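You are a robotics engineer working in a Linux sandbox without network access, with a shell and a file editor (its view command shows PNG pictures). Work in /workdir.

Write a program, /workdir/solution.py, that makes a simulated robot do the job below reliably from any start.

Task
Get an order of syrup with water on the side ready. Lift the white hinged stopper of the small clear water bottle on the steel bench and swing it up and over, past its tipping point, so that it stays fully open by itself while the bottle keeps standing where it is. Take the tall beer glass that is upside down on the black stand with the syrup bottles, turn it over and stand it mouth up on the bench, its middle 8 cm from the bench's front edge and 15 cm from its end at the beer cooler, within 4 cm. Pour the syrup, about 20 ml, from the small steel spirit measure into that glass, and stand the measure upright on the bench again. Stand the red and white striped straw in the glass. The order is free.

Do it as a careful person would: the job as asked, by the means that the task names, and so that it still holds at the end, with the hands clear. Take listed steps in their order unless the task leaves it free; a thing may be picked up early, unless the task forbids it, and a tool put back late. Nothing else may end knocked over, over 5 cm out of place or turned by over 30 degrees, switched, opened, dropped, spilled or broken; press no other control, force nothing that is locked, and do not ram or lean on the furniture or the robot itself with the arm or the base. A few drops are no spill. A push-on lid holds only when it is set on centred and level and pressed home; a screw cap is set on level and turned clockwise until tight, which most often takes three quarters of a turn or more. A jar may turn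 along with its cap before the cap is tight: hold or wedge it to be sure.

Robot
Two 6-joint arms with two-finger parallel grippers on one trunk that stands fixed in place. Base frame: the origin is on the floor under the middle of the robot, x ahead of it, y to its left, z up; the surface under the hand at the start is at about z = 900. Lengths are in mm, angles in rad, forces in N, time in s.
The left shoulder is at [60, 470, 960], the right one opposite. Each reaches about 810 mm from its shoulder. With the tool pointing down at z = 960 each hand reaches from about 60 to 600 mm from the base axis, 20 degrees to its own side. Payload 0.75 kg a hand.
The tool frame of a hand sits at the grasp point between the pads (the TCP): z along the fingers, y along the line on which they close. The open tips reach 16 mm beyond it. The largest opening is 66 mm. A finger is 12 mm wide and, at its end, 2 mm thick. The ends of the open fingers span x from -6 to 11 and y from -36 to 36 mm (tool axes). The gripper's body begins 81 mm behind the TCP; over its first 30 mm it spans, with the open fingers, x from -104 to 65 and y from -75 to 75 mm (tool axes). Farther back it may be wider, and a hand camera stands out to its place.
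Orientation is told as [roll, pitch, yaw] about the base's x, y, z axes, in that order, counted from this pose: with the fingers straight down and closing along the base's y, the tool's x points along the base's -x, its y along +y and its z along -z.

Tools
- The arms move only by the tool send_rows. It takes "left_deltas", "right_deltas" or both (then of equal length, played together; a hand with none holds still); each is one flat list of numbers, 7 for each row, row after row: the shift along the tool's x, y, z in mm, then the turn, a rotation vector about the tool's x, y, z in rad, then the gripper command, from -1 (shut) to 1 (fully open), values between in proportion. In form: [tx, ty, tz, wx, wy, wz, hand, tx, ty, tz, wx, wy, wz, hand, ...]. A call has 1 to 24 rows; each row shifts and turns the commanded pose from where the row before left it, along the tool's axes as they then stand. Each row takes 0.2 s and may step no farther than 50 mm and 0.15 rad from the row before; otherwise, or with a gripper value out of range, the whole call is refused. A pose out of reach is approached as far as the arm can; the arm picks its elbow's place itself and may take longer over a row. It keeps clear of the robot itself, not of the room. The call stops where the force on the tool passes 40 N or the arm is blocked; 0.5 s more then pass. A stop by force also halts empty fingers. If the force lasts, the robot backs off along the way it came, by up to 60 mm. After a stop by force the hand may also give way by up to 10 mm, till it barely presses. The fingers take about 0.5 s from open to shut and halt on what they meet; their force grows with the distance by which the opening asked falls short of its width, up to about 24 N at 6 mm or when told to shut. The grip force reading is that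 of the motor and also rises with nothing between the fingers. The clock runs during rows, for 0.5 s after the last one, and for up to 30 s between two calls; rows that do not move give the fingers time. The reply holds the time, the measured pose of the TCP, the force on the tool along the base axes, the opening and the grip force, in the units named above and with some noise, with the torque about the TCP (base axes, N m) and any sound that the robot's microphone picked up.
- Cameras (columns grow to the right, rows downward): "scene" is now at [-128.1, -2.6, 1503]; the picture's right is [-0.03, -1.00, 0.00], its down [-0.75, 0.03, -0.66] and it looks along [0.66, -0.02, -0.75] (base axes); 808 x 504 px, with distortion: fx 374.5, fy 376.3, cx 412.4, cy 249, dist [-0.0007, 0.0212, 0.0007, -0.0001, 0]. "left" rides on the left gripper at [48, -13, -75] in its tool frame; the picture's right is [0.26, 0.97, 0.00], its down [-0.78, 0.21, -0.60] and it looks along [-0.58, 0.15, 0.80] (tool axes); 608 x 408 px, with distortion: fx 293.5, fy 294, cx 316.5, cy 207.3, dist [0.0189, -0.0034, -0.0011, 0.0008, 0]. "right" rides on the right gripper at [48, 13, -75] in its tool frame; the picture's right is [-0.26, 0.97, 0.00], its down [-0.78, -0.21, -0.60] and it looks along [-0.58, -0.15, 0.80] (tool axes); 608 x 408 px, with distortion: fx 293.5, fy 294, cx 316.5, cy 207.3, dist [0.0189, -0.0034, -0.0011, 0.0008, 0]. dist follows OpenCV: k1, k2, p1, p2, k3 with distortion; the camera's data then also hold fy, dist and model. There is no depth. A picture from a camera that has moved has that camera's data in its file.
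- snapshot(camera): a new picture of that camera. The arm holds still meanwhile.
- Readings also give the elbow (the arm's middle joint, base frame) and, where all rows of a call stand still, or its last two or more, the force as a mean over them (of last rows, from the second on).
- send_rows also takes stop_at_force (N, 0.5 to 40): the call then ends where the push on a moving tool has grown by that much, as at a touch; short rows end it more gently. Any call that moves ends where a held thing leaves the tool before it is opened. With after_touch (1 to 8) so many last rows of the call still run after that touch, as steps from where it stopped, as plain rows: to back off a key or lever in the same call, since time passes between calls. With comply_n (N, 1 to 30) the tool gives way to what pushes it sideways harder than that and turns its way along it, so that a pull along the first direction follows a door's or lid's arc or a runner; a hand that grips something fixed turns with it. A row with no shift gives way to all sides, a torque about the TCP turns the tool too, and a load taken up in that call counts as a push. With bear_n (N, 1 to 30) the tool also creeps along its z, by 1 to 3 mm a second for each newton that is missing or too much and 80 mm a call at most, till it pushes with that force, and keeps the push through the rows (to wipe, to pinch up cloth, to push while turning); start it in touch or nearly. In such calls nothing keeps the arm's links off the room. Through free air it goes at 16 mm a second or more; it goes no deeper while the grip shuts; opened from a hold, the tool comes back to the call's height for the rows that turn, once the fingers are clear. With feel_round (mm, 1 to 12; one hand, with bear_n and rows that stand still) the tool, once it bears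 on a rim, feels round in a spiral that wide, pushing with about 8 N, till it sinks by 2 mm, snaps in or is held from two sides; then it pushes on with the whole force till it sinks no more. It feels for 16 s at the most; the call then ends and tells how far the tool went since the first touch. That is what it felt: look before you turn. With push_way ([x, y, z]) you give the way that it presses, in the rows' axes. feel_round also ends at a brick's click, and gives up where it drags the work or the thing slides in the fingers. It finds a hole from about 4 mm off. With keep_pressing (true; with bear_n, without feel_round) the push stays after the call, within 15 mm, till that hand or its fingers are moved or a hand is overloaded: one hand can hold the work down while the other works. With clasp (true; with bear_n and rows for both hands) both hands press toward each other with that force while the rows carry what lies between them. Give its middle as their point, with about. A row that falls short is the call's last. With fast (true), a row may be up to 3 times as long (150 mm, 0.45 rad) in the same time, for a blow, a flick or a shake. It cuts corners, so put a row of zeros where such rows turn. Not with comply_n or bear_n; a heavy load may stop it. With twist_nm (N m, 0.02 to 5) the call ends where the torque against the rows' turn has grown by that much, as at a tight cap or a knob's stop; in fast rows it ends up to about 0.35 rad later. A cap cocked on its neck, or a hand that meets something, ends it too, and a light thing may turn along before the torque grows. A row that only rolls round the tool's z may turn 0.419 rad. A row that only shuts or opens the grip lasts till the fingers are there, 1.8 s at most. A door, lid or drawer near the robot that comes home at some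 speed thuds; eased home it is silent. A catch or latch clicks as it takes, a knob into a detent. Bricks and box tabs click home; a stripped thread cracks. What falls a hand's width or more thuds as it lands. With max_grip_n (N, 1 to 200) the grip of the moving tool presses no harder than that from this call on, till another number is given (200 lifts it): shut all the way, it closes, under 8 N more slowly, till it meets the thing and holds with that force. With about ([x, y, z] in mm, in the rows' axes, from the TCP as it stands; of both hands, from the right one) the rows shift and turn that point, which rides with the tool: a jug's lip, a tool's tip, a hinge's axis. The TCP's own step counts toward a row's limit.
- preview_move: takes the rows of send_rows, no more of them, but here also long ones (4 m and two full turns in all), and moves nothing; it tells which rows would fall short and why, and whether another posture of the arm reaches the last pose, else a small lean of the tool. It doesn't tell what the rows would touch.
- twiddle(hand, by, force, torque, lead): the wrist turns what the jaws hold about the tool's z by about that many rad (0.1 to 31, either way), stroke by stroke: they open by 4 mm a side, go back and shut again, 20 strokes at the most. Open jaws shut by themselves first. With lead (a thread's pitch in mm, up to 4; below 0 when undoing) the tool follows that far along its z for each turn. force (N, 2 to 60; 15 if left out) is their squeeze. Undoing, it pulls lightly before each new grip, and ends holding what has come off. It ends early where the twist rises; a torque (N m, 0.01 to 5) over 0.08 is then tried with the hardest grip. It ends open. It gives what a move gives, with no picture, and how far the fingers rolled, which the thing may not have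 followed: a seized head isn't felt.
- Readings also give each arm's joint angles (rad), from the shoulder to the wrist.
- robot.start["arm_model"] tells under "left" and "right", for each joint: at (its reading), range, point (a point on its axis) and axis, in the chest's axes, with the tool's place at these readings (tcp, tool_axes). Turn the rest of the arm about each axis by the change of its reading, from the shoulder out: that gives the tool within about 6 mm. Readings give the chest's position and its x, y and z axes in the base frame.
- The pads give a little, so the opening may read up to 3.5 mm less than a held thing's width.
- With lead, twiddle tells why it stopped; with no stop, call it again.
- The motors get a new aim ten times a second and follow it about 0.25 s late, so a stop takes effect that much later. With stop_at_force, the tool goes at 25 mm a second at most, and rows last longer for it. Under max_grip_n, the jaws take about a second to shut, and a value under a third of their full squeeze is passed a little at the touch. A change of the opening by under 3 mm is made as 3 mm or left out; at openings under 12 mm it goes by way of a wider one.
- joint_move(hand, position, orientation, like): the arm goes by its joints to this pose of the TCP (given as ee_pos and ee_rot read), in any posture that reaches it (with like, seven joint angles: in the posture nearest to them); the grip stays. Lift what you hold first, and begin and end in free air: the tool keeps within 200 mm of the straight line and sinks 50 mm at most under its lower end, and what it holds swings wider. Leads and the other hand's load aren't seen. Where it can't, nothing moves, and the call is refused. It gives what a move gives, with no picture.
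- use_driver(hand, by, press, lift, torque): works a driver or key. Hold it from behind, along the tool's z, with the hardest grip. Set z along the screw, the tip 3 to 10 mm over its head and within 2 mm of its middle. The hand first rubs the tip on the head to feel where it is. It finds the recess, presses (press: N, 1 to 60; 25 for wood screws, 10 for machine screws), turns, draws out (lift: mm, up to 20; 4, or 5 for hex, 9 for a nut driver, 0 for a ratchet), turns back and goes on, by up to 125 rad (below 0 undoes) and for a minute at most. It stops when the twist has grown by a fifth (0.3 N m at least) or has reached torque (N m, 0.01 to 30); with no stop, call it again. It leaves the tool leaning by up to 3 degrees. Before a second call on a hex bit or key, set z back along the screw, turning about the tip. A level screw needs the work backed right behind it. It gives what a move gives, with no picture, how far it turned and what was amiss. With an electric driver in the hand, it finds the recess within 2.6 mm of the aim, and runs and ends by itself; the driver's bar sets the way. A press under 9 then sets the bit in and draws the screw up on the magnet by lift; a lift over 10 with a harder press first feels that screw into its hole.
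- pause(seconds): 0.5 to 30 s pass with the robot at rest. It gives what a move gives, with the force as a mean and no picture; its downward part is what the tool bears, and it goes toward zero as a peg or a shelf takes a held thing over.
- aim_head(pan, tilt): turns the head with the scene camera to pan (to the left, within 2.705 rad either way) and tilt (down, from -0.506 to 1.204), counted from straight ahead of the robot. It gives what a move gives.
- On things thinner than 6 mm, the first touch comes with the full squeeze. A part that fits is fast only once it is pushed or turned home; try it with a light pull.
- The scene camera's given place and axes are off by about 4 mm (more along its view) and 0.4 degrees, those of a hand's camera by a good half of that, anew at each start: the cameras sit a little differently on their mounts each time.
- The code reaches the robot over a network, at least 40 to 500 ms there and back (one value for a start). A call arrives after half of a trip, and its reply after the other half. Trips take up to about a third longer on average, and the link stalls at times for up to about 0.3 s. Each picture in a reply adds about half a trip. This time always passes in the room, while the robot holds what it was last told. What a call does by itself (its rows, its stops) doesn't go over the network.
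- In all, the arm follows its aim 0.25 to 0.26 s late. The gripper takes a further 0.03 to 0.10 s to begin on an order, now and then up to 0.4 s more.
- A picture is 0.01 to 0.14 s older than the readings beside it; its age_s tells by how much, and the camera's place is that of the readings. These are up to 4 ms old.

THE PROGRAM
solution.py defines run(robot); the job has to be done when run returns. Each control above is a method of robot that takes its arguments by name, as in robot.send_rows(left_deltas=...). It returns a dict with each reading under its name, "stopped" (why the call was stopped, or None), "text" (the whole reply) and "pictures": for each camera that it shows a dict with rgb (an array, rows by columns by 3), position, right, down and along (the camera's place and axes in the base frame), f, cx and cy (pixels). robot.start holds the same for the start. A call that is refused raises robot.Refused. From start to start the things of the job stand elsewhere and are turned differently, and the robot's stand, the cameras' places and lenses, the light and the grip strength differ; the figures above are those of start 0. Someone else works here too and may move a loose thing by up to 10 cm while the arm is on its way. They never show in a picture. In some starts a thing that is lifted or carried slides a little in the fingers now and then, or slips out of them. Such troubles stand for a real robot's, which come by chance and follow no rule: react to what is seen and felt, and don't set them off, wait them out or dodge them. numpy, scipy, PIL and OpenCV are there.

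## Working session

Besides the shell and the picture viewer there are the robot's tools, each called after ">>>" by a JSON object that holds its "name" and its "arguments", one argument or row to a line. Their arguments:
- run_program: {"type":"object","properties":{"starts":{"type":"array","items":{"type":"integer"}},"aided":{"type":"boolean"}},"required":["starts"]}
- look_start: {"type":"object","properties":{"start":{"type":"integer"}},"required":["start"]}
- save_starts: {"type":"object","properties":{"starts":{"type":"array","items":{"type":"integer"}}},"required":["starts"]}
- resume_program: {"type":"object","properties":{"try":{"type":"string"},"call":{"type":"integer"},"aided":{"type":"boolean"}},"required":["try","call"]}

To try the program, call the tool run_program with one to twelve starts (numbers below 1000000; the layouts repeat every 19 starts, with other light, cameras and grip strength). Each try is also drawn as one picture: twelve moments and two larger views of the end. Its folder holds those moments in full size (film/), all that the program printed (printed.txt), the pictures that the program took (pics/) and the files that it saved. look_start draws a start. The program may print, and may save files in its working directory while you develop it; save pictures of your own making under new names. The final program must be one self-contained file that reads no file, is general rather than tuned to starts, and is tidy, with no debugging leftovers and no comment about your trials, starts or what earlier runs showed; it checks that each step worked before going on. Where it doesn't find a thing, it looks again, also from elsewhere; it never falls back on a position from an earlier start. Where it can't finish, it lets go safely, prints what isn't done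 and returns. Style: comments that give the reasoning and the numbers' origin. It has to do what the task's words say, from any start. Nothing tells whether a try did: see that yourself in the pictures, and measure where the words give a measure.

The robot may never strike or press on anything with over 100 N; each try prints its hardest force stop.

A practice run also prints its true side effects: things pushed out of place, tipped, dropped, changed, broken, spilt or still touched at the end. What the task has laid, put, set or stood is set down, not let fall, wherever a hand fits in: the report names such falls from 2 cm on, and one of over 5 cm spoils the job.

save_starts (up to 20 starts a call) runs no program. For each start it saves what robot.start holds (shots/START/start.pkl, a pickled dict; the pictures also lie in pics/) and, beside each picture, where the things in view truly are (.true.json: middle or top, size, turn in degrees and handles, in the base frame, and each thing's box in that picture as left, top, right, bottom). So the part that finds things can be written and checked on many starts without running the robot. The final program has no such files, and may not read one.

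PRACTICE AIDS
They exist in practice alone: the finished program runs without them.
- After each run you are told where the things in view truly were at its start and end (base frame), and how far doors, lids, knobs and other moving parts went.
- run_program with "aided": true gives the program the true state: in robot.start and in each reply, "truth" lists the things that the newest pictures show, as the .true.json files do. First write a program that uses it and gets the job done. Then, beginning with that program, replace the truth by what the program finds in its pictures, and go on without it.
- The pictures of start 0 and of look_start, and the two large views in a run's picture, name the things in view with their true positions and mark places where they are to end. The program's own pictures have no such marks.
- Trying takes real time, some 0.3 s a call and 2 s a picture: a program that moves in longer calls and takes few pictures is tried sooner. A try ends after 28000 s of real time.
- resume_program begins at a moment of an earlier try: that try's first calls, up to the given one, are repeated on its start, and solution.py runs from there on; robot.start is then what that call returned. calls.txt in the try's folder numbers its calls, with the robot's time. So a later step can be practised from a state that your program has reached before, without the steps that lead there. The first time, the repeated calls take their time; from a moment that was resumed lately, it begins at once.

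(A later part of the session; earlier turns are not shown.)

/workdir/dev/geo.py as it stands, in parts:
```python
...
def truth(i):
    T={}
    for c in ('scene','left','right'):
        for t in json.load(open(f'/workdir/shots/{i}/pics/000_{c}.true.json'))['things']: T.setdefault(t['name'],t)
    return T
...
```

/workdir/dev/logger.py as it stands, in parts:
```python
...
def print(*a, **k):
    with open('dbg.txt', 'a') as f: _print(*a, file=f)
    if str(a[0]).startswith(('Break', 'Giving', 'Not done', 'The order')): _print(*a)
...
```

```bash
cd /workdir/runs/048_start239; cat printed.txt; ls pics | tail -20; tail -5 calls.txt; cd /workdir/dev; cat parts/d_straw.py; cat k1.py; cat kin.py
```

```text
Breaking off stand_straw: the straw isn't where it was.
Breaking off stand_straw: there is no clear way to take the straw.
Breaking off stand_straw: there is no clear way to take the straw.
Breaking off stand_straw: there is no clear way to take the straw.
Breaking off stand_straw: there is no clear way to take the straw.
Not done: the straw stands in the glass.
202_right.json
202_right.png
207_scene.json
207_scene.png
208_left.json
208_left.png
209_right.json
209_right.png
214_scene.json
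214_scene.png
215_left.json
215_left.png
216_right.json
216_right.png
221_scene.json
221_scene.png
222_left.json
222_left.png
223_right.json
223_right.png
186 456.5 s send_rows
187 458.2 s send_rows
188 458.5 s snapshot
189 459.0 s snapshot
190 459.5 s snapshot



def redness(view):
    """Red and blue beyond green, as a share of the picture's brightness. Warm light doesn't count."""
    if "red" not in view.fields:
        rgb, free = cv2.GaussianBlur(view.rgb.astype(np.float32) + 1, (0, 0), 0.6), view.free > 0
        rgb /= np.median(rgb[free] / rgb[free][:, 1:2], axis=0)  # the colour cast
        view.fields["red"] = rgb @ np.float32([1, -2, 1]) / np.percentile(rgb[free][:, 1], 70).astype(np.float32)
    return view.fields["red"]


def pinkness(ridge, red):
    """From 0 to 1. The stripes blur to a ridge of 0.05 (in glare) to 0.3; plain red has 0.8 and more."""
    return np.clip(np.tanh(ridge / 0.06), 0, 1) * np.clip(4 - 5 * red, 0, 1)


def straw_scores(views, middles, ways):
    """How much of each of these straight straws shows as a thin pink line (0 to 1)."""
    points = middles[:, None] + np.arange(-97.5, 98, 3)[:, None] * ways[:, None]
    total = count = 0
    for view in views:
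        aside = unit(cross(middles - view.place, ways))[:, None]
        # Three steps along are one stripe; three steps across are the straw's width.
        red = [uniform_filter1d(view.sample(redness(view), points + k * aside), 3) for k in (-8, -2, 0, 2, 8)]
        seen, middle = view.sample(view.free, points), sum(red[1:4]) / 3
        total += pinkness(middle - np.maximum(red[0], red[4]), middle) * seen
        count += seen
    # A stretch that no picture shows counts a little against a guess.
    return (total / np.maximum(count, 1)).mean(1) / (0.3 + 0.7 * (count > 0).mean(1))


def fit_straw(views, place, starts, steps):
    """Refines the best of the starts; place turns a list of such values into middles and ways."""
    starts = np.array(starts, float)
    first = starts[in_batches(lambda some: straw_scores(views, *place(some)), starts).argmax()]
    best, score = climb(lambda values: straw_scores(views, *place(values[None]))[0], first, steps)
    middles, ways = place(best[None])
    return middles[0], ways[0], score


def find_lying_straw(views, corner):
    """The middle and direction of the straw on the bench (it may overhang), and the match's score."""
    grid = level_grid(corner[0] - 100, corner[0] + 390, corner[1] - 900, corner[1] + 40, 2.0, TOP + STRAW.radii[0])
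    pink = 0
    for view in views:
        red = cv2.GaussianBlur(view.sample(redness(view), grid), (0, 0), 1.0)
        ridge = red - cv2.morphologyEx(red, cv2.MORPH_OPEN, np.ones((9, 9)))  # what is under 18 mm wide
        pink += (pinkness(ridge, red) - 0.1) * view.sample(view.free, grid)  # bare bench counts less than hidden
    starts = []  # for each direction, the best place for a line of the straw's length: 99 cells of 2 mm
    for yaw in np.arange(0, 180, 1.5):
        reach = np.rint(49 * heading(yaw)[1::-1]).astype(int)
        line = cv2.line(np.zeros((99, 99), np.float32), (49 - reach).tolist(), (49 + reach).tolist(), 1.0)
        match = cv2.filter2D(pink, -1, line, borderType=cv2.BORDER_CONSTANT)[50:-50, 50:-50]
        starts.append([*grid[50:-50, 50:-50][np.unravel_index(match.argmax(), match.shape)][:2], yaw])

    def place(values):
        middles = np.clip(values[:, :2], [corner[0], -np.inf], [np.inf, corner[1]])  # or it would have fallen
        return np.c_[middles, np.full(len(values), TOP + STRAW.radii[0])], np.array([heading(y) for y in values[:, 2]])

    return fit_straw(views, place, starts, [3, 3, 1])


def find_standing_straw(views, glass):
    """The middle and direction of a straw that stands in the glass, and the match's score."""
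    def place(values):  # where it meets the floor and where it passes the mouth, both inside the wall
        feet, tops = (v / np.maximum(1, np.linalg.norm(v, axis=1, keepdims=True) / reach)
                      for v, reach in ((values[:, :2], 21), (values[:, 2:], 26)))
        ways = unit(np.c_[tops - feet, np.full(len(values), GLASS.height - GLASS_FLOOR)])
        return glass + np.c_[feet, np.full(len(values), GLASS_FLOOR)] + STRAW.height / 2 * ways, ways

    feet = [(0, 0)] + [radius * heading(yaw)[:2] for radius in (10, 19) for yaw in range(0, 360, 30)]
    starts = [(*foot, *23 * heading(yaw)[:2]) for foot in feet for yaw in range(0, 360, 10)]
    return fit_straw(views, place, starts, [3] * 4)


def find_held_straw(views, foot, axis, tool):
    """The foot and axis near these of a straw between the pads, and the match's score."""
    def place(values):  # its slide along and across itself, and its turn about the tool's y
        axes = np.array([turn(np.radians(angle) * tool[:, 1]) @ axis for angle in values[:, 2]])
        grips = foot + STRAW.grip * axis + values[:, :1] * axes + values[:, 1:2] * cross(tool[:, 1], axes)
        return grips - (STRAW.grip - STRAW.height / 2) * axes, axes

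    starts = list(product((-15, 0, 15), range(-12, 13, 3), range(-45, 46)))
    middle, axis, score = fit_straw(views, place, starts, [5, 2, 1])
    return middle - STRAW.height / 2 * axis, axis, score


def syrup_shade(view, glass):
    """How much darker the bottom of the glass is than the bench around it, on a log scale."""
    ring = np.array([heading(yaw) for yaw in range(0, 360, 10)])
    pool = glass + (GLASS_FLOOR + 8) * UP + np.arange(3, 16, 3)[:, None, None] * ring
    return np.median(view.sample(view.grey, glass + 40 * ring[None])) - np.median(view.sample(view.grey, pool))
from kin import *
for i in map(int,sys.argv[1:]):
    rob=setup(i); print('== start',i,rob.C,rob.W['measure'][0]-rob.C); t=time.time()
    run(rob); print('time',round(rob.t),'calls',rob.calls,'pics',rob.pics,'cpu',round(time.time()-t),flush=True)
# offline kinematic stand-in: finders are replaced by the truth of a small world
import glob,pickle,sys,time,traceback
src='\n'.join(open(f).read() for f in sorted(glob.glob('/workdir/dev/parts/*.py')))
exec(compile(src,'solution','exec'))
from geo import start,truth
np.set_printoptions(precision=2,suppress=True,linewidth=200)
SAG[:]=0; PLAY[:]=0
def corner_of(i):
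    bx,by,_=truth(i%19)['steel work bench']['top']; return np.array([bx-360,by+750,900.])
def _save(job): pass
def _Log(r): return r
class Kin:
    Refused=RuntimeError
    def __init__(s,i):
        s.start=start(i); s.T=truth(i); s.A={k:Arm(s,k) for k in('left','right')}; s.q={k:a.reading.copy() for k,a in s.A.items()}
        s.gap={k:66. for k in s.A}; s.t=0; s.calls=0; s.held={}; s.hook=None; s.full=False; s.worst={}; s.pics=0; s.tag=''; s.last=s.reply()
    def reply(s):
        r={'stopped':None,'time_s':s.t}
        for k in s.A: r[k+'_joint angles']=np.insert(s.q[k],2,0); r[k+'_finger_gap']=s.gap[k]; r[k+'_force']=[0,0,0]
        s.calls+=1; s.t+=0.9; s.last=r; return r
    def aim_head(s,**k): return s.reply()
    def pause(s,seconds): s.t+=seconds; return s.reply()
    def carry(s,k):
        p,t=s.A[k].pose(s.q[k])
        if k in s.held:
            th,f,a=s.held[k]; s.W[th.name]=p+t@f,t@a
            if th is MEASURE and (t@a)[2]<0: s.W['poured']=np.linalg.norm((p+t@(f+88*a)-s.W['glass'][0])[:2])<35
        if k=='right' and s.gap[k]==0:
            d=p-s.W['hinge']
            if np.linalg.norm(d)<60: s.W['opening']=min(125,max(s.W['opening'],np.degrees(np.arctan2(-d[0],d[2]))+20))
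        if s.hook: s.hook(s,k,p,t)
    def lowest(s,k,p,t):
        low=(p+np.vstack([finger_points(s.gap[k],1),finger_points(s.gap[k],-1)])@t.T)
        if k in s.held:
            th,f,a=s.held[k]; low=np.vstack([low,p+th.load(f,a)[:,:3]@t.T])
        return low[:,2].min()
    def send_rows(s,left_deltas=None,right_deltas=None,**o):
        k='left' if left_deltas else 'right'; a=s.A[k]; p,t=a.pose(s.cmd.get(k,s.q[k]))
        rows=np.reshape(left_deltas or right_deltas,(-1,7)); assert len(rows)<=24
        for r in rows:
            assert np.linalg.norm(r[:3])<=50 and np.linalg.norm(r[3:6])<=.15
            p=p+t@r[:3]; t=t@turn(r[3:6]); q=a.solve(p,t,s.q[k]); assert q is not None; s.cmd[k]=q; s.t+=.2
            up=max(0,TOP-s.lowest(k,p,t)); s.q[k]=a.solve(p+up*UP,t,q) if up else q
            if r[6]>-1:
                s.gap[k]=(r[6]+1)*33
                if k in s.held:
                    th=s.held.pop(k)[0]; f,ax=s.W[th.name]; print('      [released %s at'%th.name,f-s.C,'tilt %.0f]'%angle_between(ax,UP))
                    if th is not STRAW: s.W[th.name]=(np.r_[f[:2],TOP],UP) if ax[2]>0 else (np.r_[f[:2],TOP+th.height],-UP)
            elif k not in s.held and s.gap[k]>0 and s.gap[k]!=45:
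                s.gap[k]=45 if np.linalg.norm(p-s.W['hinge']+22*UP)<10 else 0
                for th,w in ((GLASS,47),(MEASURE,23),(STRAW,5)):
                    f,ax=s.W[th.name]
                    if th is STRAW and (p-f)@ax<98: f,ax=f+197*ax,-ax
                    if np.linalg.norm(f+th.grip*ax-p-t@th.seat)<10: s.held[k]=th,t.T@(f-p),t.T@ax; s.gap[k]=w
            s.carry(k)
        return s.reply()
    def joint_move(s,hand,position,orientation,like):
        s.cmd[hand]=s.q[hand]=np.delete(like,2); s.t+=1.2; s.carry(hand); return s.reply()
    def snapshot(s,camera):
        p=dict(s.start['pictures'][camera]); s.t+=.5; s.calls+=1; s.pics+=1
        if not s.full: p['rgb']=p['rgb'][::8,::8].copy()
        if camera!='scene':
            a=s.A[camera]; c,t=a.pose(s.q[camera]); p['position']=c+t@a.mount_place; p['right'],p['down'],p['along']=(t@a.mount_axes).T
        return {'pictures':{camera:p}}
def setup(i):
    rob=Kin(i); T=rob.T; C=rob.C=corner_of(i); G=globals(); rob.cmd={}
    way=heading(T['paper straw']['yaw'])
    W=rob.W=dict(measure=(np.r_[T['spirit measure']['centre'][:2],900.],UP),glass=(np.r_[T['tall beer glass']['centre'][:2],1058.],-UP),
       straw=(np.array(T['paper straw']['centre'],float)-98.5*way,way),hinge=np.array(T['swing stopper']['pivot'],float),opening=0.,poured=False)
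    G['find_corner']=lambda v:C
    G['find_hinge']=lambda v,c,a=UP:(W['hinge'],.7); G['find_swing']=lambda v,h:-EX; G['find_stopper']=lambda *a:(W['opening'],W['hinge'],.7)
    for th in (GLASS,MEASURE):
        th.find=lambda v,f,a=UP,n=th.name:(W[n][0],.7 if W[n][1]@a>.9 and np.linalg.norm(f-W[n][0],axis=1).min()<6 else .1)
        th.spot=lambda v,f,a,n=th.name:W[n][0]
        th.in_hand=lambda *a,n=th.name:W[n]
    def lying(v,c):
        f,a=W['straw']
        if abs(a[2])<.1 and abs(f[2]-903)<5: return f+98.5*a,a.copy(),.9
        return f,EX,.2
    G['find_lying_straw']=lying
    G['find_held_straw']=lambda *a:(*W['straw'],.9)
    G['find_standing_straw']=lambda v,g:(g,UP,.9 if W['straw'][1][2]>.8 and np.linalg.norm(W['straw'][0]-g)<40 else .1)
    G['syrup_shade']=lambda v,g:float(W['poured'])
    Calibration.add=lambda s,v:True; Calibration.count=lambda s,n:6
    def take(s,th,f,a,force=200.,old=TAKE):
        old(s,th,f,a,force)
        if th is STRAW: rob.held[s.side]=(th,s.foot,s.axis)
    Arm.take=take
    return rob
TAKE=Arm.take
def slide(rob,k,shift,angle):
    th,f,a=rob.held[k]; g=f+th.grip*a; a=turn(np.radians(angle)*EY)@a; rob.held[k]=th,g+shift-th.grip*a,a; print('      [slid]',th.name,a)
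```

View /workdir/runs/048_start239/film.png

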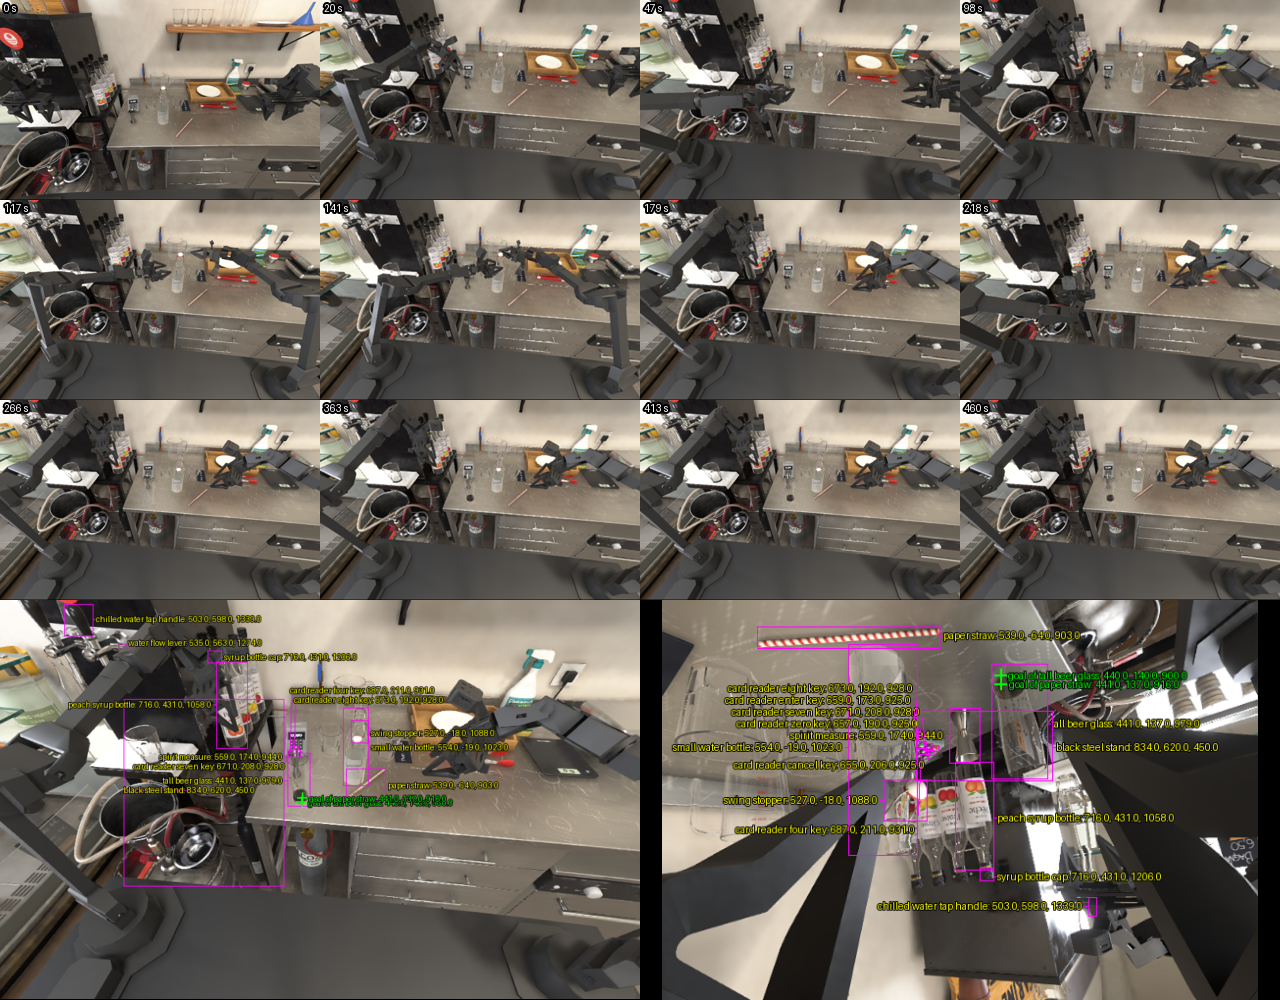

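```bash
cd /workdir/dev
cat parts/d_round.py | sed -n 1,181p; cat geo.py; ls
```

```text
def edge_field(view, blur):
    """For each pixel, cosine and sine of twice its edge's direction, times the edge's clarity.

    Glass and steel look lighter or darker than what is behind them, so only the direction counts.
    """
    if blur not in view.fields:
        gy, gx = np.gradient(cv2.GaussianBlur(view.grey, (0, 0), 0.8))
        power = gx * gx + gy * gy
        # The median is the picture's grain; an edge of a few times that counts nearly in full.
        power += 4 * np.median(power[view.free > 0]) + 1e-5
        field = cv2.GaussianBlur(np.dstack([gx * gx - gy * gy, 2 * gx * gy]) / power[..., None], (0, 0), blur)
        view.fields[blur] = np.dstack([field * view.free[..., None], view.free]).astype(np.float32)
    return view.fields[blur]


def edge_support(view, points, tangents, blur):
    """How well edges run along the tangents at these points (-1 to 1), and whether they are in view."""
    uv = view.pixels(points)
    du, dv = np.moveaxis(view.pixels(points + tangents) - uv, -1, 0)
    uv = uv.astype(np.float32)
    cosine, sine, seen = np.moveaxis(cv2.remap(edge_field(view, blur), uv[..., 0], uv[..., 1], cv2.INTER_LINEAR), -1, 0)
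    return (cosine * (dv * dv - du * du) - sine * 2 * du * dv) / (du * du + dv * dv + 1e-9), seen


def best_place(score, places):
    """Of places 3 mm apart on a level, the best by score(places, rough), refined to 0.4 mm."""
    rough, found = in_batches(lambda some: score(some, True), places), []
    for _ in range(4):
        best = places[rough.argmax()]
        rough[np.linalg.norm(places - best, axis=1) < 9] = -1
        for cell in (1.5, 0.4):
            near = best + level_grid(-3 * cell, 3.1 * cell, -3 * cell, 3.1 * cell, cell, 0.0).reshape(-1, 3)
            fine = score(near, False)
            best = near[fine.argmax()]
        found.append((best, fine.max()))
    return max(found, key=lambda pair: pair[1])


def climb(score, start, steps):
    """The values near start with the highest score, and that score."""
    simplex = np.vstack([start, start + np.diag(steps)])
    fit = minimize(lambda values: -score(values), start, method="Nelder-Mead",
                   options={"initial_simplex": simplex, "xatol": 0.05, "fatol": 1e-3})
    return fit.x, -fit.fun


class Round:
    """A round thing: its profile and the rings that show on it, both as (height, radius).

    Fine rings show only from close by. The fingers come with an opening, and take it at the
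    height grip, with that point of its axis at seat in tool axes; they then stop within gaps.
    """

    def __init__(self, name, profile, opening, grip, seat, gaps, rings=(), fine_rings=()):
        self.name, self.opening, self.grip, self.seat, self.gaps = name, opening, grip, np.array(seat), gaps
        self.rings, self.fine_rings = rings, fine_rings
        self.heights, self.radii = np.array(profile, float).T
        self.height = self.heights[-1]

    def radius(self, height):
        return np.interp(height, self.heights, self.radii)

    def grasp(self, foot, axis, tool):
        return foot + self.grip * axis - tool @ self.seat, tool

    def outline(self, feet, axis, eye, step, close):
        """Points and tangents of the outline for each of the feet, and which of them can be seen."""
        sight = eye - feet
        rise = sight @ axis
        toward = sight - rise[:, None] * axis
        distance = np.linalg.norm(toward, axis=1)[:, None]
        toward = toward / distance
        aside = cross(axis, toward)

        def outward(angles):
            return np.cos(angles)[..., None] * toward[:, None] + np.sin(angles)[..., None] * aside[:, None]

        h = np.arange(self.heights[0] + step / 2, self.height, step)
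        r, slope = self.radius(h), (self.radius(h + 1) - self.radius(h - 1)) / 2
        cosine = (r + slope * (rise[:, None] - h)) / distance  # where the line of sight grazes the wall
        parts = []
        for side in (-1, 1):
            out = outward(side * np.arccos(np.clip(cosine, -1, 1)))
            parts.append((h[:, None] * axis + r[:, None] * out, axis + slope[:, None] * out, np.abs(cosine) < 0.9))
        for height, radius in self.rings + self.fine_rings * close:
            # From close by, reflections streak the walls lengthwise, so the rings count for more.
            count = int((220 if close else 5 * radius) / step)
            angles = np.linspace(-np.pi, np.pi, count, endpoint=False) + 0 * distance
            out = outward(angles)
            whole = rise > height if height else rise < 0  # from behind, only its near half shows
            whole &= (height, radius) in self.rings
            parts.append((height * axis + radius * out, cross(axis, out), whole[:, None] | (np.abs(angles) < 1.6)))
        points, tangents, shown = (np.concatenate(part, 1) for part in zip(*parts))
        return feet[:, None] + points, tangents, shown

    def scores(self, views, feet, axis, blur, step=3.0, close=False):
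        """The mean edge support of the outline over the views, for each of the feet."""
        def score(some):
            total = count = 0
            for view in views:
                points, tangents, shown = self.outline(some, axis, view.place, step, close)
                support, seen = edge_support(view, points, tangents, blur)
                total += (support * shown).sum(1) / shown.sum(1)
                count += (seen * shown).sum(1) / shown.sum(1)
            return total / np.maximum(count, 0.6 * min(len(views), 4))  # a glimpse of a part isn't a sighting

        return in_batches(score, feet)

    def find(self, views, feet, axis=UP):
        return best_place(lambda some, rough: self.scores(views, some, axis, *((1.2, 7.0) if rough else (0.7,))), feet)

    def refine(self, view, foot, axis):
        """The foot within 10 of this one, in all three directions, that fits a close picture best.

        A hand's camera sits fast on the hand, so this is true to the fingers in any posture. Its
        height is known to some 3 mm, and a larger change of that has to be earned.
        """
        known_z = foot[2]
        sight = unit(foot + self.height / 2 * axis - view.place)
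        aside = unit(cross(sight, axis))
        frame = np.array([1.5 * sight, aside, cross(sight, aside)])  # depth shows least
        for blur, cell, count in ((2.0, 1.25, 17), (1.0, 0.5, 7)):
            feet = foot + (np.indices((count,) * 3).reshape(3, -1).T - count // 2) * cell @ frame
            scores = self.scores([view], feet, axis, blur, close=True) - 0.001 * (feet[:, 2] - known_z) ** 2
            foot = feet[scores.argmax()]
        return foot, scores.max()

    def spot(self, view, foot, axis):
        """The foot in a close picture: near this one, unless a place within 110 fits clearly better."""
        feet = around(foot, 110)
        rough, fits = self.scores([view], feet, axis, 2.5, 5.0, close=True), [self.refine(view, foot, axis)]
        for _ in range(3):
            rough[np.linalg.norm(feet - fits[-1][0], axis=1) < 15] = -1
            fits.append(self.refine(view, feet[rough.argmax()], axis))
        print('      spot', self.name, [(np.round(f - foot).tolist(), round(float(s), 2)) for f, s in fits])  #D
        return max(fits, key=lambda fit: fit[1] + 0.03 * (fit is fits[0]))[0]

    def in_hand(self, view, foot, axis, tool):
        """Its foot and axis near these, from a picture by the hand that holds it.

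        Between flat pads it can shift along the tool's x and z and turn about its y. Small shifts
        and turns together look much alike, so each of the first 30 mm or degrees has to earn 0.003.
        """
        def placed(shifts, angle):
            now = turn(np.radians(angle) * tool[:, 1]) @ axis
            return foot + self.grip * (axis - now) + shifts @ tool.T, now

        def merits(shifts, angle, blur):
            return (self.scores([view], *placed(shifts, angle), blur, close=True)
                    - 0.003 * np.minimum(np.linalg.norm(shifts, axis=1) + abs(angle), 30))

        grid = np.array([(x, 0, z) for x in np.arange(-self.grip, self.grip, 1.2) for z in range(-14, 15, 2)])
        rough = [(found.max(), *grid[found.argmax()], angle)
                 for angle in np.arange(-39, 40, 3.0) for found in [merits(grid, angle, 2.0)]]
        fits = [climb(lambda v: merits(v[None, :3], v[3], 1.0)[0] - 0.02 * v[1] ** 2, start[1:], [0.5, 0.5, 1.5, 2])
                for start in sorted(rough)[-5:]]
        best = max(fits, key=lambda fit: fit[1])[0]
        print('      in hand', self.name, best, round(max(f[1] for f in fits), 2), round(merits(np.zeros((1, 3)), 0, 1.0)[0], 2))  #D
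        return placed(best[:3], best[3])

    def load(self, foot, axis):
        """Points on the thing, as balls, from its foot and axis in tool axes."""
        heights = np.linspace(0, self.height, int(self.height / 20) + 1)
        out = unit(cross(axis, EY))
        return np.array([[*(foot + h * axis + self.radius(h) * (turn(axis * angle) @ out)), 0]
                         for h in heights for angle in np.arange(8) * np.pi / 4])


# Sizes are measured in close pictures. The glass is held where it is slim and straight, near its
# centre of mass, with little to spare on the way in, because the cooler is right beside it. Its
# rings are the foot, the floor and the mouth. The measure is held by its waist. The straw's foot
# is its far end; it is held 20 from the other, and will stand out of the glass by 50.
GLASS_FLOOR = 12.0
GLASS = Round("glass", [(0, 25.3), (15, 24.3), (35, 23.3), (55, 23.7), (73, 25.3), (88, 26.8), (105, 28.4),
                        (120, 29.5), (140, 29), (158, 27.5)], opening=60.0, grip=64.0, seat=(0, 0, 4), gaps=(41, 55),
              rings=((0, 24), (GLASS_FLOOR, 22.6), (158, 27.5)))
MEASURE = Round("measure", [(0, 18.8), (36.5, 8.6), (88, 21.5)], opening=54.0, grip=36.5, seat=(2.5, 0, -1),
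                gaps=(14, 34), rings=((0, 18.8), (88, 21.4)), fine_rings=((36.2, 8.7), (85.2, 20.7)))
STRAW = Round("straw", [(0, 3), (197, 3)], opening=30.0, grip=177.0, seat=(3, 0, 13), gaps=(2, 8))
import numpy as np, cv2, pickle, json
from PIL import Image
def cam_R(p):
    R=np.array([p['right'],p['down'],p['along']],float).T
    u,s,vt=np.linalg.svd(R); return u@vt
def K(p): return np.array([[p['f'],0,p['cx']],[0,p.get('fy',p['f']),p['cy']],[0,0,1.]])
def proj(p,X):
    X=np.atleast_2d(np.asarray(X,float)); c=(X-np.asarray(p['position']))@cam_R(p)
    uv,_=cv2.projectPoints(c,np.zeros(3),np.zeros(3),K(p),np.asarray(p['dist'],float)); return uv[:,0]
def ray(p,uv):
    n=cv2.undistortPoints(np.asarray(uv,float).reshape(-1,1,2),K(p),np.asarray(p['dist'],float))[:,0]
    d=np.c_[n,np.ones(len(n))]@cam_R(p).T; return d/np.linalg.norm(d,axis=1)[:,None]
def onz(p,uv,z):
    d=ray(p,uv); o=np.asarray(p['position']); return o+d*((z-o[2])/d[:,2])[:,None]
def onx(p,uv,x):
    d=ray(p,uv); o=np.asarray(p['position']); return o+d*((x-o[0])/d[:,0])[:,None]
def ony(p,uv,y):
    d=ray(p,uv); o=np.asarray(p['position']); return o+d*((y-o[1])/d[:,1])[:,None]
def start(i): return pickle.load(open(f'/workdir/shots/{i}/start.pkl','rb'))
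def truth(i):
    T={}
    for c in ('scene','left','right'):
        for t in json.load(open(f'/workdir/shots/{i}/pics/000_{c}.true.json'))['things']: T.setdefault(t['name'],t)
    return T
def loadpic(path):
    p=json.load(open(path.replace('.png','.json'))); p['rgb']=np.array(Image.open(path).convert('RGB')); return p
def crop(rgb,box,s,out,gamma=1.0,grid=0):
    x0,y0,x1,y1=box
    im=cv2.resize(rgb[y0:y1,x0:x1],None,fx=s,fy=s,interpolation=cv2.INTER_CUBIC)
    im=(255*(im/255.)**gamma).astype(np.uint8)
    if grid:
        for x in range((x0//grid+1)*grid,x1,grid):
            X=int((x-x0+.5)*s); cv2.line(im,(X,0),(X,8),(255,255,0),1); cv2.putText(im,str(x),(X-10,20),0,.4,(255,255,0),1)
        for y in range((y0//grid+1)*grid,y1,grid):
            Y=int((y-y0+.5)*s); cv2.line(im,(0,Y),(8,Y),(255,255,0),1); cv2.putText(im,str(y),(10,Y+4),0,.4,(255,255,0),1)
    if out: Image.fromarray(im).save(out)
    return im
an1.py
an10.py
an11.py
an12.py
an13.py
an14.py
an15.py
an16.py
an2.py
an3.py
an4.py
an5.py
an6.py
an7.py
an8.py
an9.py
build.py
cache.py
cal_010.pkl
cal_all.py
cand.py
cand.sh
cands.pkl
dbg.txt
design.py
design2.py
e2.py
e3.py
e4.py
ed.py
ends.py
final_a.py
final_b.py
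final_c.py
final_d.py
final_e.py
final_f.py
final_g.py
fl
fl.py
fl_042_start230.pkl
fl_042_start231.pkl
fl_data.py
g1.py
g10.py
g11.py
g12.py
g13.py
g2.py
g3.py
g4.py
g5.py
g6.py
g7.py
g8.py
g9.py
geo.py
h1.py
h10.py
h11.py
h12.py
h13.py
h14.py
h15.py
h16.py
h17.py
h18.py
h2.py
h3.py
h4.py
h5.py
h6.py
h7.py
h8.py
h9.py
ih_data.py
ih_run.py
ih_show.py
k1.py
k2.py
k3.py
k4.py
k5.py
k6.py
kin.py
kin0.py
ks.sh
lg.py
lint.py
logger.py
mem.py
mk.py
mont.py
mot0.py
mounts
mounts.py
o1.py
o2.py
off.py
ov.py
parts
parts_017
parts_024
parts_025
parts_c
probe.py
reg0.py
replay.py
replay174.py
rp.py
s1.py
s2.py
s3.py
s4.py
s5.py
same.py
sm.py
st_ev.py
st_mc.py
st_rep.py
t.py
t1.py
t2.py
t215.py
t231.py
t3.py
t4.py
t_cal.py
t_cal2.py
t_grips.py
t_rec.py
tidy1.py
va.py
vb.py
vol.py
vp.py
```

```bash
cd /workdir/dev; python3 - <<'E'
from geo import *
import numpy as np
for i in range(19):
    T=truth(i); bx,by,_=T['steel work bench']['top']; C=np.array([bx-360,by+750,900.])
    s=T['paper straw']; 
    print(i,C[:2],'straw',np.array(s['centre'])[:2]-C[:2],s['yaw'],'bottle',np.array(T['small water bottle']['centre'])[:2]-C[:2],'measure',np.array(T['spirit measure']['centre'])[:2]-C[:2])
print(list(T))
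E
cat parts/g_stopper.py parts/h_glass.py parts/i_syrup.py
```

```text
# --- The stopper ---------------------------------------------------------------------------

FULLY_OPEN = 125.0  # degrees; there it rests against the neck


def pushing_pose(job, angle, slant):
    """The shut right fingers lie across the back of the dome, which is at this opening angle.

    They come along the hinge from the right, or slanted from the front where the reach is short.
    The TCP is 19 behind the dome's axis (13 for the dome, 6 for the finger) and at its height,
    and the tips reach 10 past its middle.
    """
    frame, tool = swung(job.swing, angle), aim(yaw_of(job.swing) - 90 - slant, 0, 180)
    return job.hinge + frame @ (51 * UP - 19 * job.swing - 6 * tool[:, 2]), frame @ tool


def holding_pose(job, slant):
    """The left fingers hold the neck 22 under the hinge, clear of the stopper's first 70 degrees."""
    tool = aim(yaw_of(job.swing) + 90 + slant, 5)
    return job.hinge - 22 * UP - 3 * tool[:, 2], tool


def open_stopper(job):
    """The wire's snap takes 5 N, which would tip the bottle, so the left hand holds it till then."""
    left, right, room = job.left, job.right, job.room
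    first, shut = job.opening - 25, job.opening < 45
    options = []
    for slant in (0, 10, 20, 30):
        poses = [pushing_pose(job, angle, slant) for angle in np.linspace(first, FULLY_OPEN + 10, 9)]
        merit, path = room.rate(right, [back(poses[0], 70)] + poses + [back(poses[-1], 70)], 0, BOTTLE + ("other arm",))
        if path:  # a nearly straight elbow trails and sags more
            options.append((merit - slant / 5 - 30 * max(0.0, 0.8 - np.min(path, 0)[2]), slant, path[0]))
    slant, pusher = pick_best(options, 0, "push the stopper")
    if shut:
        options = []
        for hold_slant in (25, 15, 35, 5, 45):
            hold = holding_pose(job, hold_slant)
            merit, path = room.rate(left, [back(hold, 80), hold], FULL_GAP, BOTTLE + ("other arm",))
            options.append((merit - abs(hold_slant - 25) / 5, hold_slant, path))
        hold_slant, path = pick_best(options, 0, "hold the bottle")
        room.travel(left, path[0])
    room.travel(right, pusher)
    job.check_bottle(job.look("scene", "right"))
    if shut:
        left.go(*back(holding_pose(job, hold_slant), 50))
        job.check_bottle(job.look("scene", "right"))
        left.go(*holding_pose(job, hold_slant), speed=40)
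        if not 38 < left.set_gap(0, 15, 5) < 52:  # the neck is 45 thick there
            raise Trouble(f"the fingers shut to {left.gap} mm, so not on the bottle's neck")
    right.set_gap(0)
    right.go(*back(pushing_pose(job, first, slant), 40))
    right.line(*pushing_pose(job, first, slant), 40)
    angle = first + 15
    right.line(*pushing_pose(job, angle, slant), 25)
    if shut:
        right.sweep([pushing_pose(job, a, slant) for a in angle + (55 - angle) * ease(24)], learn=0)
        left.release()
        left.line(*back(holding_pose(job, hold_slant), 80), 50)
        angle = 55
    # 6 degrees beyond its rest are 5 mm: enough for the arm's errors, too little to tip the bottle.
    right.sweep([pushing_pose(job, a, slant) for a in angle + (FULLY_OPEN + 6 - angle) * ease(24)], learn=0)
    # The fingers first draw off level; going straight back up, they would drag it along by some degrees.
    right.line(right.pose()[0] + 10 * job.swing, speed=15)
    clear = pushing_pose(job, FULLY_OPEN - 13, slant)
    right.line(*clear, 25)
    right.line(*back(clear, 80), 60)
    right.release()
    job.opening = FULLY_OPEN


# --- The glass -----------------------------------------------------------------------------

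GLASS_GOAL = np.array([80.0, -150.0, 0.0])  # from the bench's corner: the task's 8 and 15 cm
GLASS_AT_EDGE = [(x, y, 0) for x in (50, 35) for y in (-150, -90, -210)]
FLIP = np.array([-10.0, -30.0, 205.0])  # where there is room to turn it over, above the measure's height


def take_from_stand(job):
    """Takes the glass with the camera underneath, so that this is on top once the glass is turned."""
    arm, room = job.left, job.room
    for yaw, down in ((50, 35), (35, 50), (65, 25)):
        tool = aim(yaw, down)
        with suppress(Trouble):
            job.reach(arm, job.corner + [278, 161, 120] - 110 * tool[:, 2], tool)  # the free part of the stand
        view, = job.look("left")
        foot, score = GLASS.find([view], job.stand_places(), -UP)
        print('   first look', foot - job.glass, round(score, 2))  #D
        if score >= 0.38:  # from so near, it scores about 0.55
            break
    else:
        raise Trouble("the glass doesn't show on the stand")
    # At a fixed height its rings can be missed, and then the syrup bottle's edge passes for its wall.
    foot[:2] = GLASS.refine(view, foot, -UP)[0][:2]
    job.glass = foot
    job.mark()
    options = []
    for yaw in range(10, 66, 5):
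        grasp = GLASS.grasp(foot, -UP, aim(yaw, -4))  # 4 degrees up suit the wrist once it is turned
        merit, path = room.rate(arm, [back(grasp, 90), grasp, raised(grasp, 25), raised(back(grasp, 110), 65)],
                                GLASS.opening, ("glass",))
        options.append((merit, grasp[1], path))
    tool, path = pick_best(options, -2, "take the glass")
    print('   glass yaw', yaw_of(tool[:, 2]))  #D
    room.travel(arm, path[0])
    job.glass_taken = True
    pick_up(job, arm, GLASS, foot, -UP, tool)
    arm.line(*raised(back(arm.pose(), 110), 40), 100)
    # The wrist keeps its bend on the way out; the half turn is then a roll in free air.
    path = room.rate(arm, [(job.corner + FLIP, aim(10, 0))], arm.gap, near=arm.joints)[1]
    if path:
        room.travel(arm, path[0])
    job.reach(arm, job.corner + FLIP, aim(10, 0, 180))


def take_from_bench(job):
    arm, options = job.left, []
    for yaw in range(-75, 31, 15):
        grasp = GLASS.grasp(job.glass, UP, aim(yaw, 4, 180))
        merit, path = job.room.rate(arm, [back(grasp, 90), grasp, raised(grasp, 30)], GLASS.opening, ("glass",))
        options.append((merit - abs(yaw) / 30, grasp[1], path))
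    tool, path = pick_best(options, 0, "take the glass")
    job.room.travel(arm, path[0])
    pick_up(job, arm, GLASS, job.glass, UP, tool)


def put_glass(job, places):
    """If it has slid in the fingers, it may first have to stand at the edge, which the hand can overhang."""
    job.glass = put_down(job, job.left, [*places, *job.corner + GLASS_AT_EDGE], range(-60, 46, 15))
    job.glass_up = True
    job.mark()


def stand_glass(job):
    if not job.poured and "measure" not in job.unseen:
        make_room(job)
    if job.glass_up:
        take_from_bench(job)
    else:
        take_from_stand(job)
    # If the straw or the measure is in the way, part of the 4 cm that are allowed is used.
    put_glass(job, [job.corner + GLASS_GOAL + reach * heading(yaw)
                    for reach in (0, 15, 28) for yaw in (range(0, 360, 45) if reach else [0])])


# --- The syrup -----------------------------------------------------------------------------

MEASURE_PITCH = 33.0  # much flatter, and the hand's camera would touch the bench
LAST_LOOK = 25.0      # degrees of tilt at which the syrup is still short of the lip
POUR_SLACK = 8.0      # a smaller slide is just allowed for: the glass's mouth has a radius of 27
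# Free places for the measure, from the bench's corner. At the last two the hand overhangs an
# edge, so they will do even when the measure has slid and the hand must lie flat.
MEASURE_PLACES = [(185, -85, 0), (150, -60, 0), (215, -70, 0), (60, -50, 0), (170, -42, 0), (40, -60, 0)]


def measure_grasps(room, arm, foot):
    """Ways to take the measure and lift it over the glass, as (merit, tool axes, joints before it)."""
    options, skip = [(0.0, None, None)], ("measure", "bench", "other arm")
    for yaw in range(-120, 61, 10):
        grasp = MEASURE.grasp(foot, UP, aim(yaw, MEASURE_PITCH))
        merit, path = room.rate(arm, [back(grasp, 75), grasp], MEASURE.opening, skip)
        if merit > 0:
            lift = room.rate(arm, [grasp, raised(grasp, 175)], 25, skip, path[-1])[0]
            options.append((min(merit, lift), grasp[1], path[0]))
    return options


def freedom(job, measure, glass):
    """The clearance with which the hand could take the measure, with it and the glass at these places."""
    room = job.room.having("glass", glass, 32, GLASS.height)
    return max(option[0] for option in measure_grasps(room, job.left, measure))


def take_measure(job):
    tool, joints = pick_best(measure_grasps(job.room, job.left, job.measure), 3, "take the measure")
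    job.room.travel(job.left, joints)
    if np.linalg.norm(MEASURE.spot(job.look("left")[0], job.measure, UP) - job.measure) > MOVED:
        raise Trouble("the measure isn't where it was")
    pick_up(job, job.left, MEASURE, job.measure, UP, tool)


def put_measure(job, places=None):
    """Unless told where, it goes back to its place if the hand has room there."""
    places = places or [job.measure, *job.corner + MEASURE_PLACES]
    yaw = yaw_of(job.left.pose(job.left.trail[0])[1][:, 2])
    job.measure = put_down(job, job.left, places, [yaw, *range(-100, 21, 20)])
    job.mark()


def make_room(job):
    """Moves the measure if the hand couldn't get at it once the glass stands in its place."""
    goal = job.corner + GLASS_GOAL
    now = freedom(job, job.measure, goal)
    print('   freedom', now)  #D
    if now < 14:
        places = [place for place in job.corner + MEASURE_PLACES if freedom(job, place, goal) >= 14]
        if places:
            take_measure(job)
            put_measure(job, places)


def clear_glass(job):
    """Stands the glass aside, where someone has put the measure too close to it."""
    places = [job.corner + [x, y, 0] for x in (50, 110) for y in (-50, -240, -300, -380, -450)]
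    places = [place for place in places if freedom(job, job.measure, place) >= 6]
    if not places:
        raise Trouble("there is no clear way to take the measure")
    take_from_bench(job)
    put_glass(job, places)


def pouring_poses(job, yaw, side, tilts):
    """The hand's poses at these tilts, for pouring at side degrees from the fingers' direction.

    The lip stays 8 short of the glass's middle, and sinks as soon as the measure's foot and the
    fingers have swung clear of the rim.
    """
    way, upright = heading(yaw + side), level(yaw, job.left.axis)
    lip = job.left.foot + upright.T @ (MEASURE.height * UP + MEASURE.radii[-1] * way)
    poses = []
    for tilt in tilts:
        tool = turn(cross(UP, way) * np.radians(tilt)) @ upright
        height = GLASS.height + np.interp(tilt, [0, 15, 30, 45, 65], [113, 108, 68, 38, 20])
        poses.append((job.glass + height * UP - 8 * way - tool @ lip, tool))
    return poses


def bring_over_glass(job):
    """Carries the measure upright to where the pouring begins; returns yaw and side for it."""
    arm, now, options = job.left, job.left.pose(), []
    for yaw, side in ((-10, 45), (-30, 45), (-50, 45), (10, 45), (-50, -45), (-70, -45), (-90, -45)):
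        poses = pouring_poses(job, yaw, side, range(0, 121, 15))
        lifted = raised(now, max(0.0, poses[0][0][2] - now[0][2]))
        merit, _ = job.room.rate(arm, [now, lifted] + poses, arm.gap, ("bench",), arm.joints, load=NO_LOAD)
        options.append((merit - angle_between(poses[0][1][:, 1], now[1][:, 1]) / 40, yaw, side, lifted, poses[0]))
    yaw, side, lifted, over = pick_best(options, 0, "pour")
    print('   pour', yaw, side)  #D
    arm.line(*lifted, 70)
    arm.go(*over, speed=80, within=2)
    return yaw, side


def pour_syrup(job):
    arm = job.left
    if freedom(job, job.measure, job.glass) < 6:
        clear_glass(job)
    take_measure(job)
    job.regard(arm)
    for _ in range(5):
        yaw, side = bring_over_glass(job)
        job.check_glass(job.look("scene", "right"))
        if job.regard(arm, POUR_SLACK):
            continue
        poses = pouring_poses(job, yaw, side, [0, *LAST_LOOK * ease(12)])
        arm.sweep(poses)
        if not job.regard(arm, POUR_SLACK):
            break
        arm.sweep(poses[::-1])
    else:
        raise Trouble("the measure keeps sliding in the fingers")
    arm.sweep(pouring_poses(job, yaw, side, LAST_LOOK + (115 - LAST_LOOK) * ease(40)))
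    arm.sweep(pouring_poses(job, yaw, side, [115] * 15))  # 3 s for it to drain
    job.poured = True
    arm.sweep(pouring_poses(job, yaw, side, 115 - 115 * ease(30)))
    put_measure(job)Traceback (most recent call last):
  File "<stdin>", line 6, in <module>
KeyError: 'small water bottle'
```

```bash
cd /workdir/dev; cat st_mc.py; echo ------; cat t_grips.py; echo -----; python3 - <<'E'
from geo import *
import numpy as np
for i in range(19):
    T=truth(i); bx,by,_=T['steel work bench']['top']; C=np.array([bx-360,by+750,900.])
    s=T['paper straw']; 
    print(i,C[:2],'straw',np.array(s['centre'])[:2]-C[:2],s['yaw'],'bottle',np.array(T['swing stopper']['pivot'])[:2]-C[:2],'measure',np.array(T['spirit measure']['centre'])[:2]-C[:2])
print(list(T))
E
```

```text
from kin import *
import pickle
def grasp2(middle,axis,lean,roll):
    return STRAW.grasp(middle - STRAW.height / 2 * axis, axis, aim(yaw_of(-axis) + roll, 90 - lean))
OPT=[(l,r) for r in (0,180) for l in (0,15,-15,30,-30,45,-45)]
out=[]
for i in map(int,sys.argv[2:]):
    rob=setup(i); job=Job(rob); C=job.corner=rob.C; job.room=Room(C,job.arms)
    job.hinge=rob.W['hinge']; job.swing=-EX; job.opening=125.; job.glass=C+GLASS_GOAL; job.measure=rob.W['measure'][0]
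    if freedom(job,job.measure,job.glass)<14 or np.linalg.norm(job.measure-job.glass)<90: job.measure=C+MEASURE_PLACES[0]
    job.mark(); later={}
    for arm in (job.right,job.left):
        for l,r in OPT:
            p,t=grasp2(np.zeros(3),EX,l,r)
            later[arm.side,l,r]=insertion(job,arm,t.T@(-98.5*EX-p),t.T@EX)[0]
    print(i,C[:2],'later',{k:round(v) if np.isfinite(v) else None for k,v in later.items()},flush=True)
    f,a=rob.W['straw']; mid0=f+98.5*a; rng=np.random.default_rng(i); n=0
    while n<12:
        mid=mid0+(n>0)*rng.uniform(30,100)*heading(rng.uniform(0,360)); way=heading(yaw_of(a)+(n>0)*rng.uniform(-25,25))
        pts=mid+np.linspace(-98.5,98.5,30)[:,None]*way
        if mid[0]<C[0]+10 or any(np.linalg.norm(pts[:,:2]-p[0],axis=1).min()<p[1]+3 for k,p in job.room.posts.items() if k not in('neck','stopper')): continue
        n+=1; job.straw=mid,way; job.mark(); res={}
        for arm in (job.right,job.left):
            for l,r in OPT:
                for s in (1,-1):
                    g=grasp2(mid,s*way,l,r)
                    res[arm.side,l,r,s]=job.room.rate(arm,[raised(g,60),g],STRAW.opening,("bench","straw","other arm"))[0]
        out.append((i,mid-C,yaw_of(way),later,res))
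pickle.dump(out,open(sys.argv[1],'wb'))
------
_to_do=to_do
def to_do(job):
    return [(g,s) for g,s in _to_do(job) if 'stopper' not in g and 'syrup' not in g]
_plan=plan_straw
_k=[]
def plan_straw(job):
    global STRAW_GRIPS
    if not _k:
        x=round([t for t in job.robot.start['truth'] if t['name']=='paper straw'][0]['centre'][0])
        _k.append(x); STRAW_GRIPS=[[{322:(45,0),419:(-15,180),444:(0,180)}.get(x,(30,180))]]+STRAW_GRIPS
    r=_plan(job); _print('grip',STRAW_GRIPS[0],r[0].side,r[2]); return r
-----
0 [260. 240.] straw [  53. -272.] -31.0 bottle [ 190. -310.] measure [ 241. -217.]
1 [260. 290.] straw [ 118. -392.] 169.0 bottle [ 190. -310.] measure [201. -95.]
2 [260. 340.] straw [  19. -438.] 102.0 bottle [ 190. -310.] measure [ 181. -109.]
3 [310. 340.] straw [ 121. -384.] -7.0 bottle [ 190. -310.] measure [225. -79.]
4 [260. 290.] straw [  63. -430.] 12.0 bottle [ 190. -310.] measure [ 175. -147.]
5 [260. 290.] straw [  62. -453.] -11.0 bottle [ 190. -310.] measure [  78. -226.]
6 [260. 290.] straw [  65. -252.] 8.0 bottle [ 190. -310.] measure [ 226. -146.]
7 [260. 340.] straw [ 159. -433.] -167.0 bottle [ 190. -310.] measure [ 103. -240.]
8 [310. 290.] straw [  44. -405.] -133.0 bottle [ 190. -310.] measure [ 192. -217.]
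9 [310. 290.] straw [  59. -465.] -141.0 bottle [ 190. -310.] measure [ 153. -225.]
10 [260. 290.] straw [  25. -430.] 96.0 bottle [ 190. -310.] measure [176. -96.]
11 [360. 290.] straw [ 139. -446.] -39.0 bottle [ 190. -310.] measure [ 197. -115.]
12 [310. 290.] straw [  61. -336.] 152.0 bottle [ 190. -310.] measure [156. -99.]
13 [360. 290.] straw [  84. -329.] -123.0 bottle [ 190. -310.] measure [208. -91.]
14 [260. 240.] straw [  57. -452.] -164.0 bottle [ 190. -310.] measure [ 206. -106.]
15 [260. 290.] straw [  37. -309.] 76.0 bottle [ 190. -310.] measure [ 200. -218.]
16 [260. 290.] straw [  37. -398.] -90.0 bottle [ 190. -310.] measure [ 227. -179.]
17 [260. 290.] straw [  75. -431.] -7.0 bottle [ 190. -310.] measure [ 169. -217.]
18 [360. 290.] straw [  60. -394.] 174.0 bottle [ 190. -310.] measure [ 232. -136.]
['swing stopper', 'tall beer glass', 'steel work bench', 'spirit measure', 'paper straw', 'black steel stand', 'faceted tumbler', 'water flow lever', 'chilled water tap handle', 'beer flow lever', 'paper towel', 'drip tray grid', 'beer tap handle', 'syrup bottle cap', 'bar spoon', 'peach syrup bottle']
```

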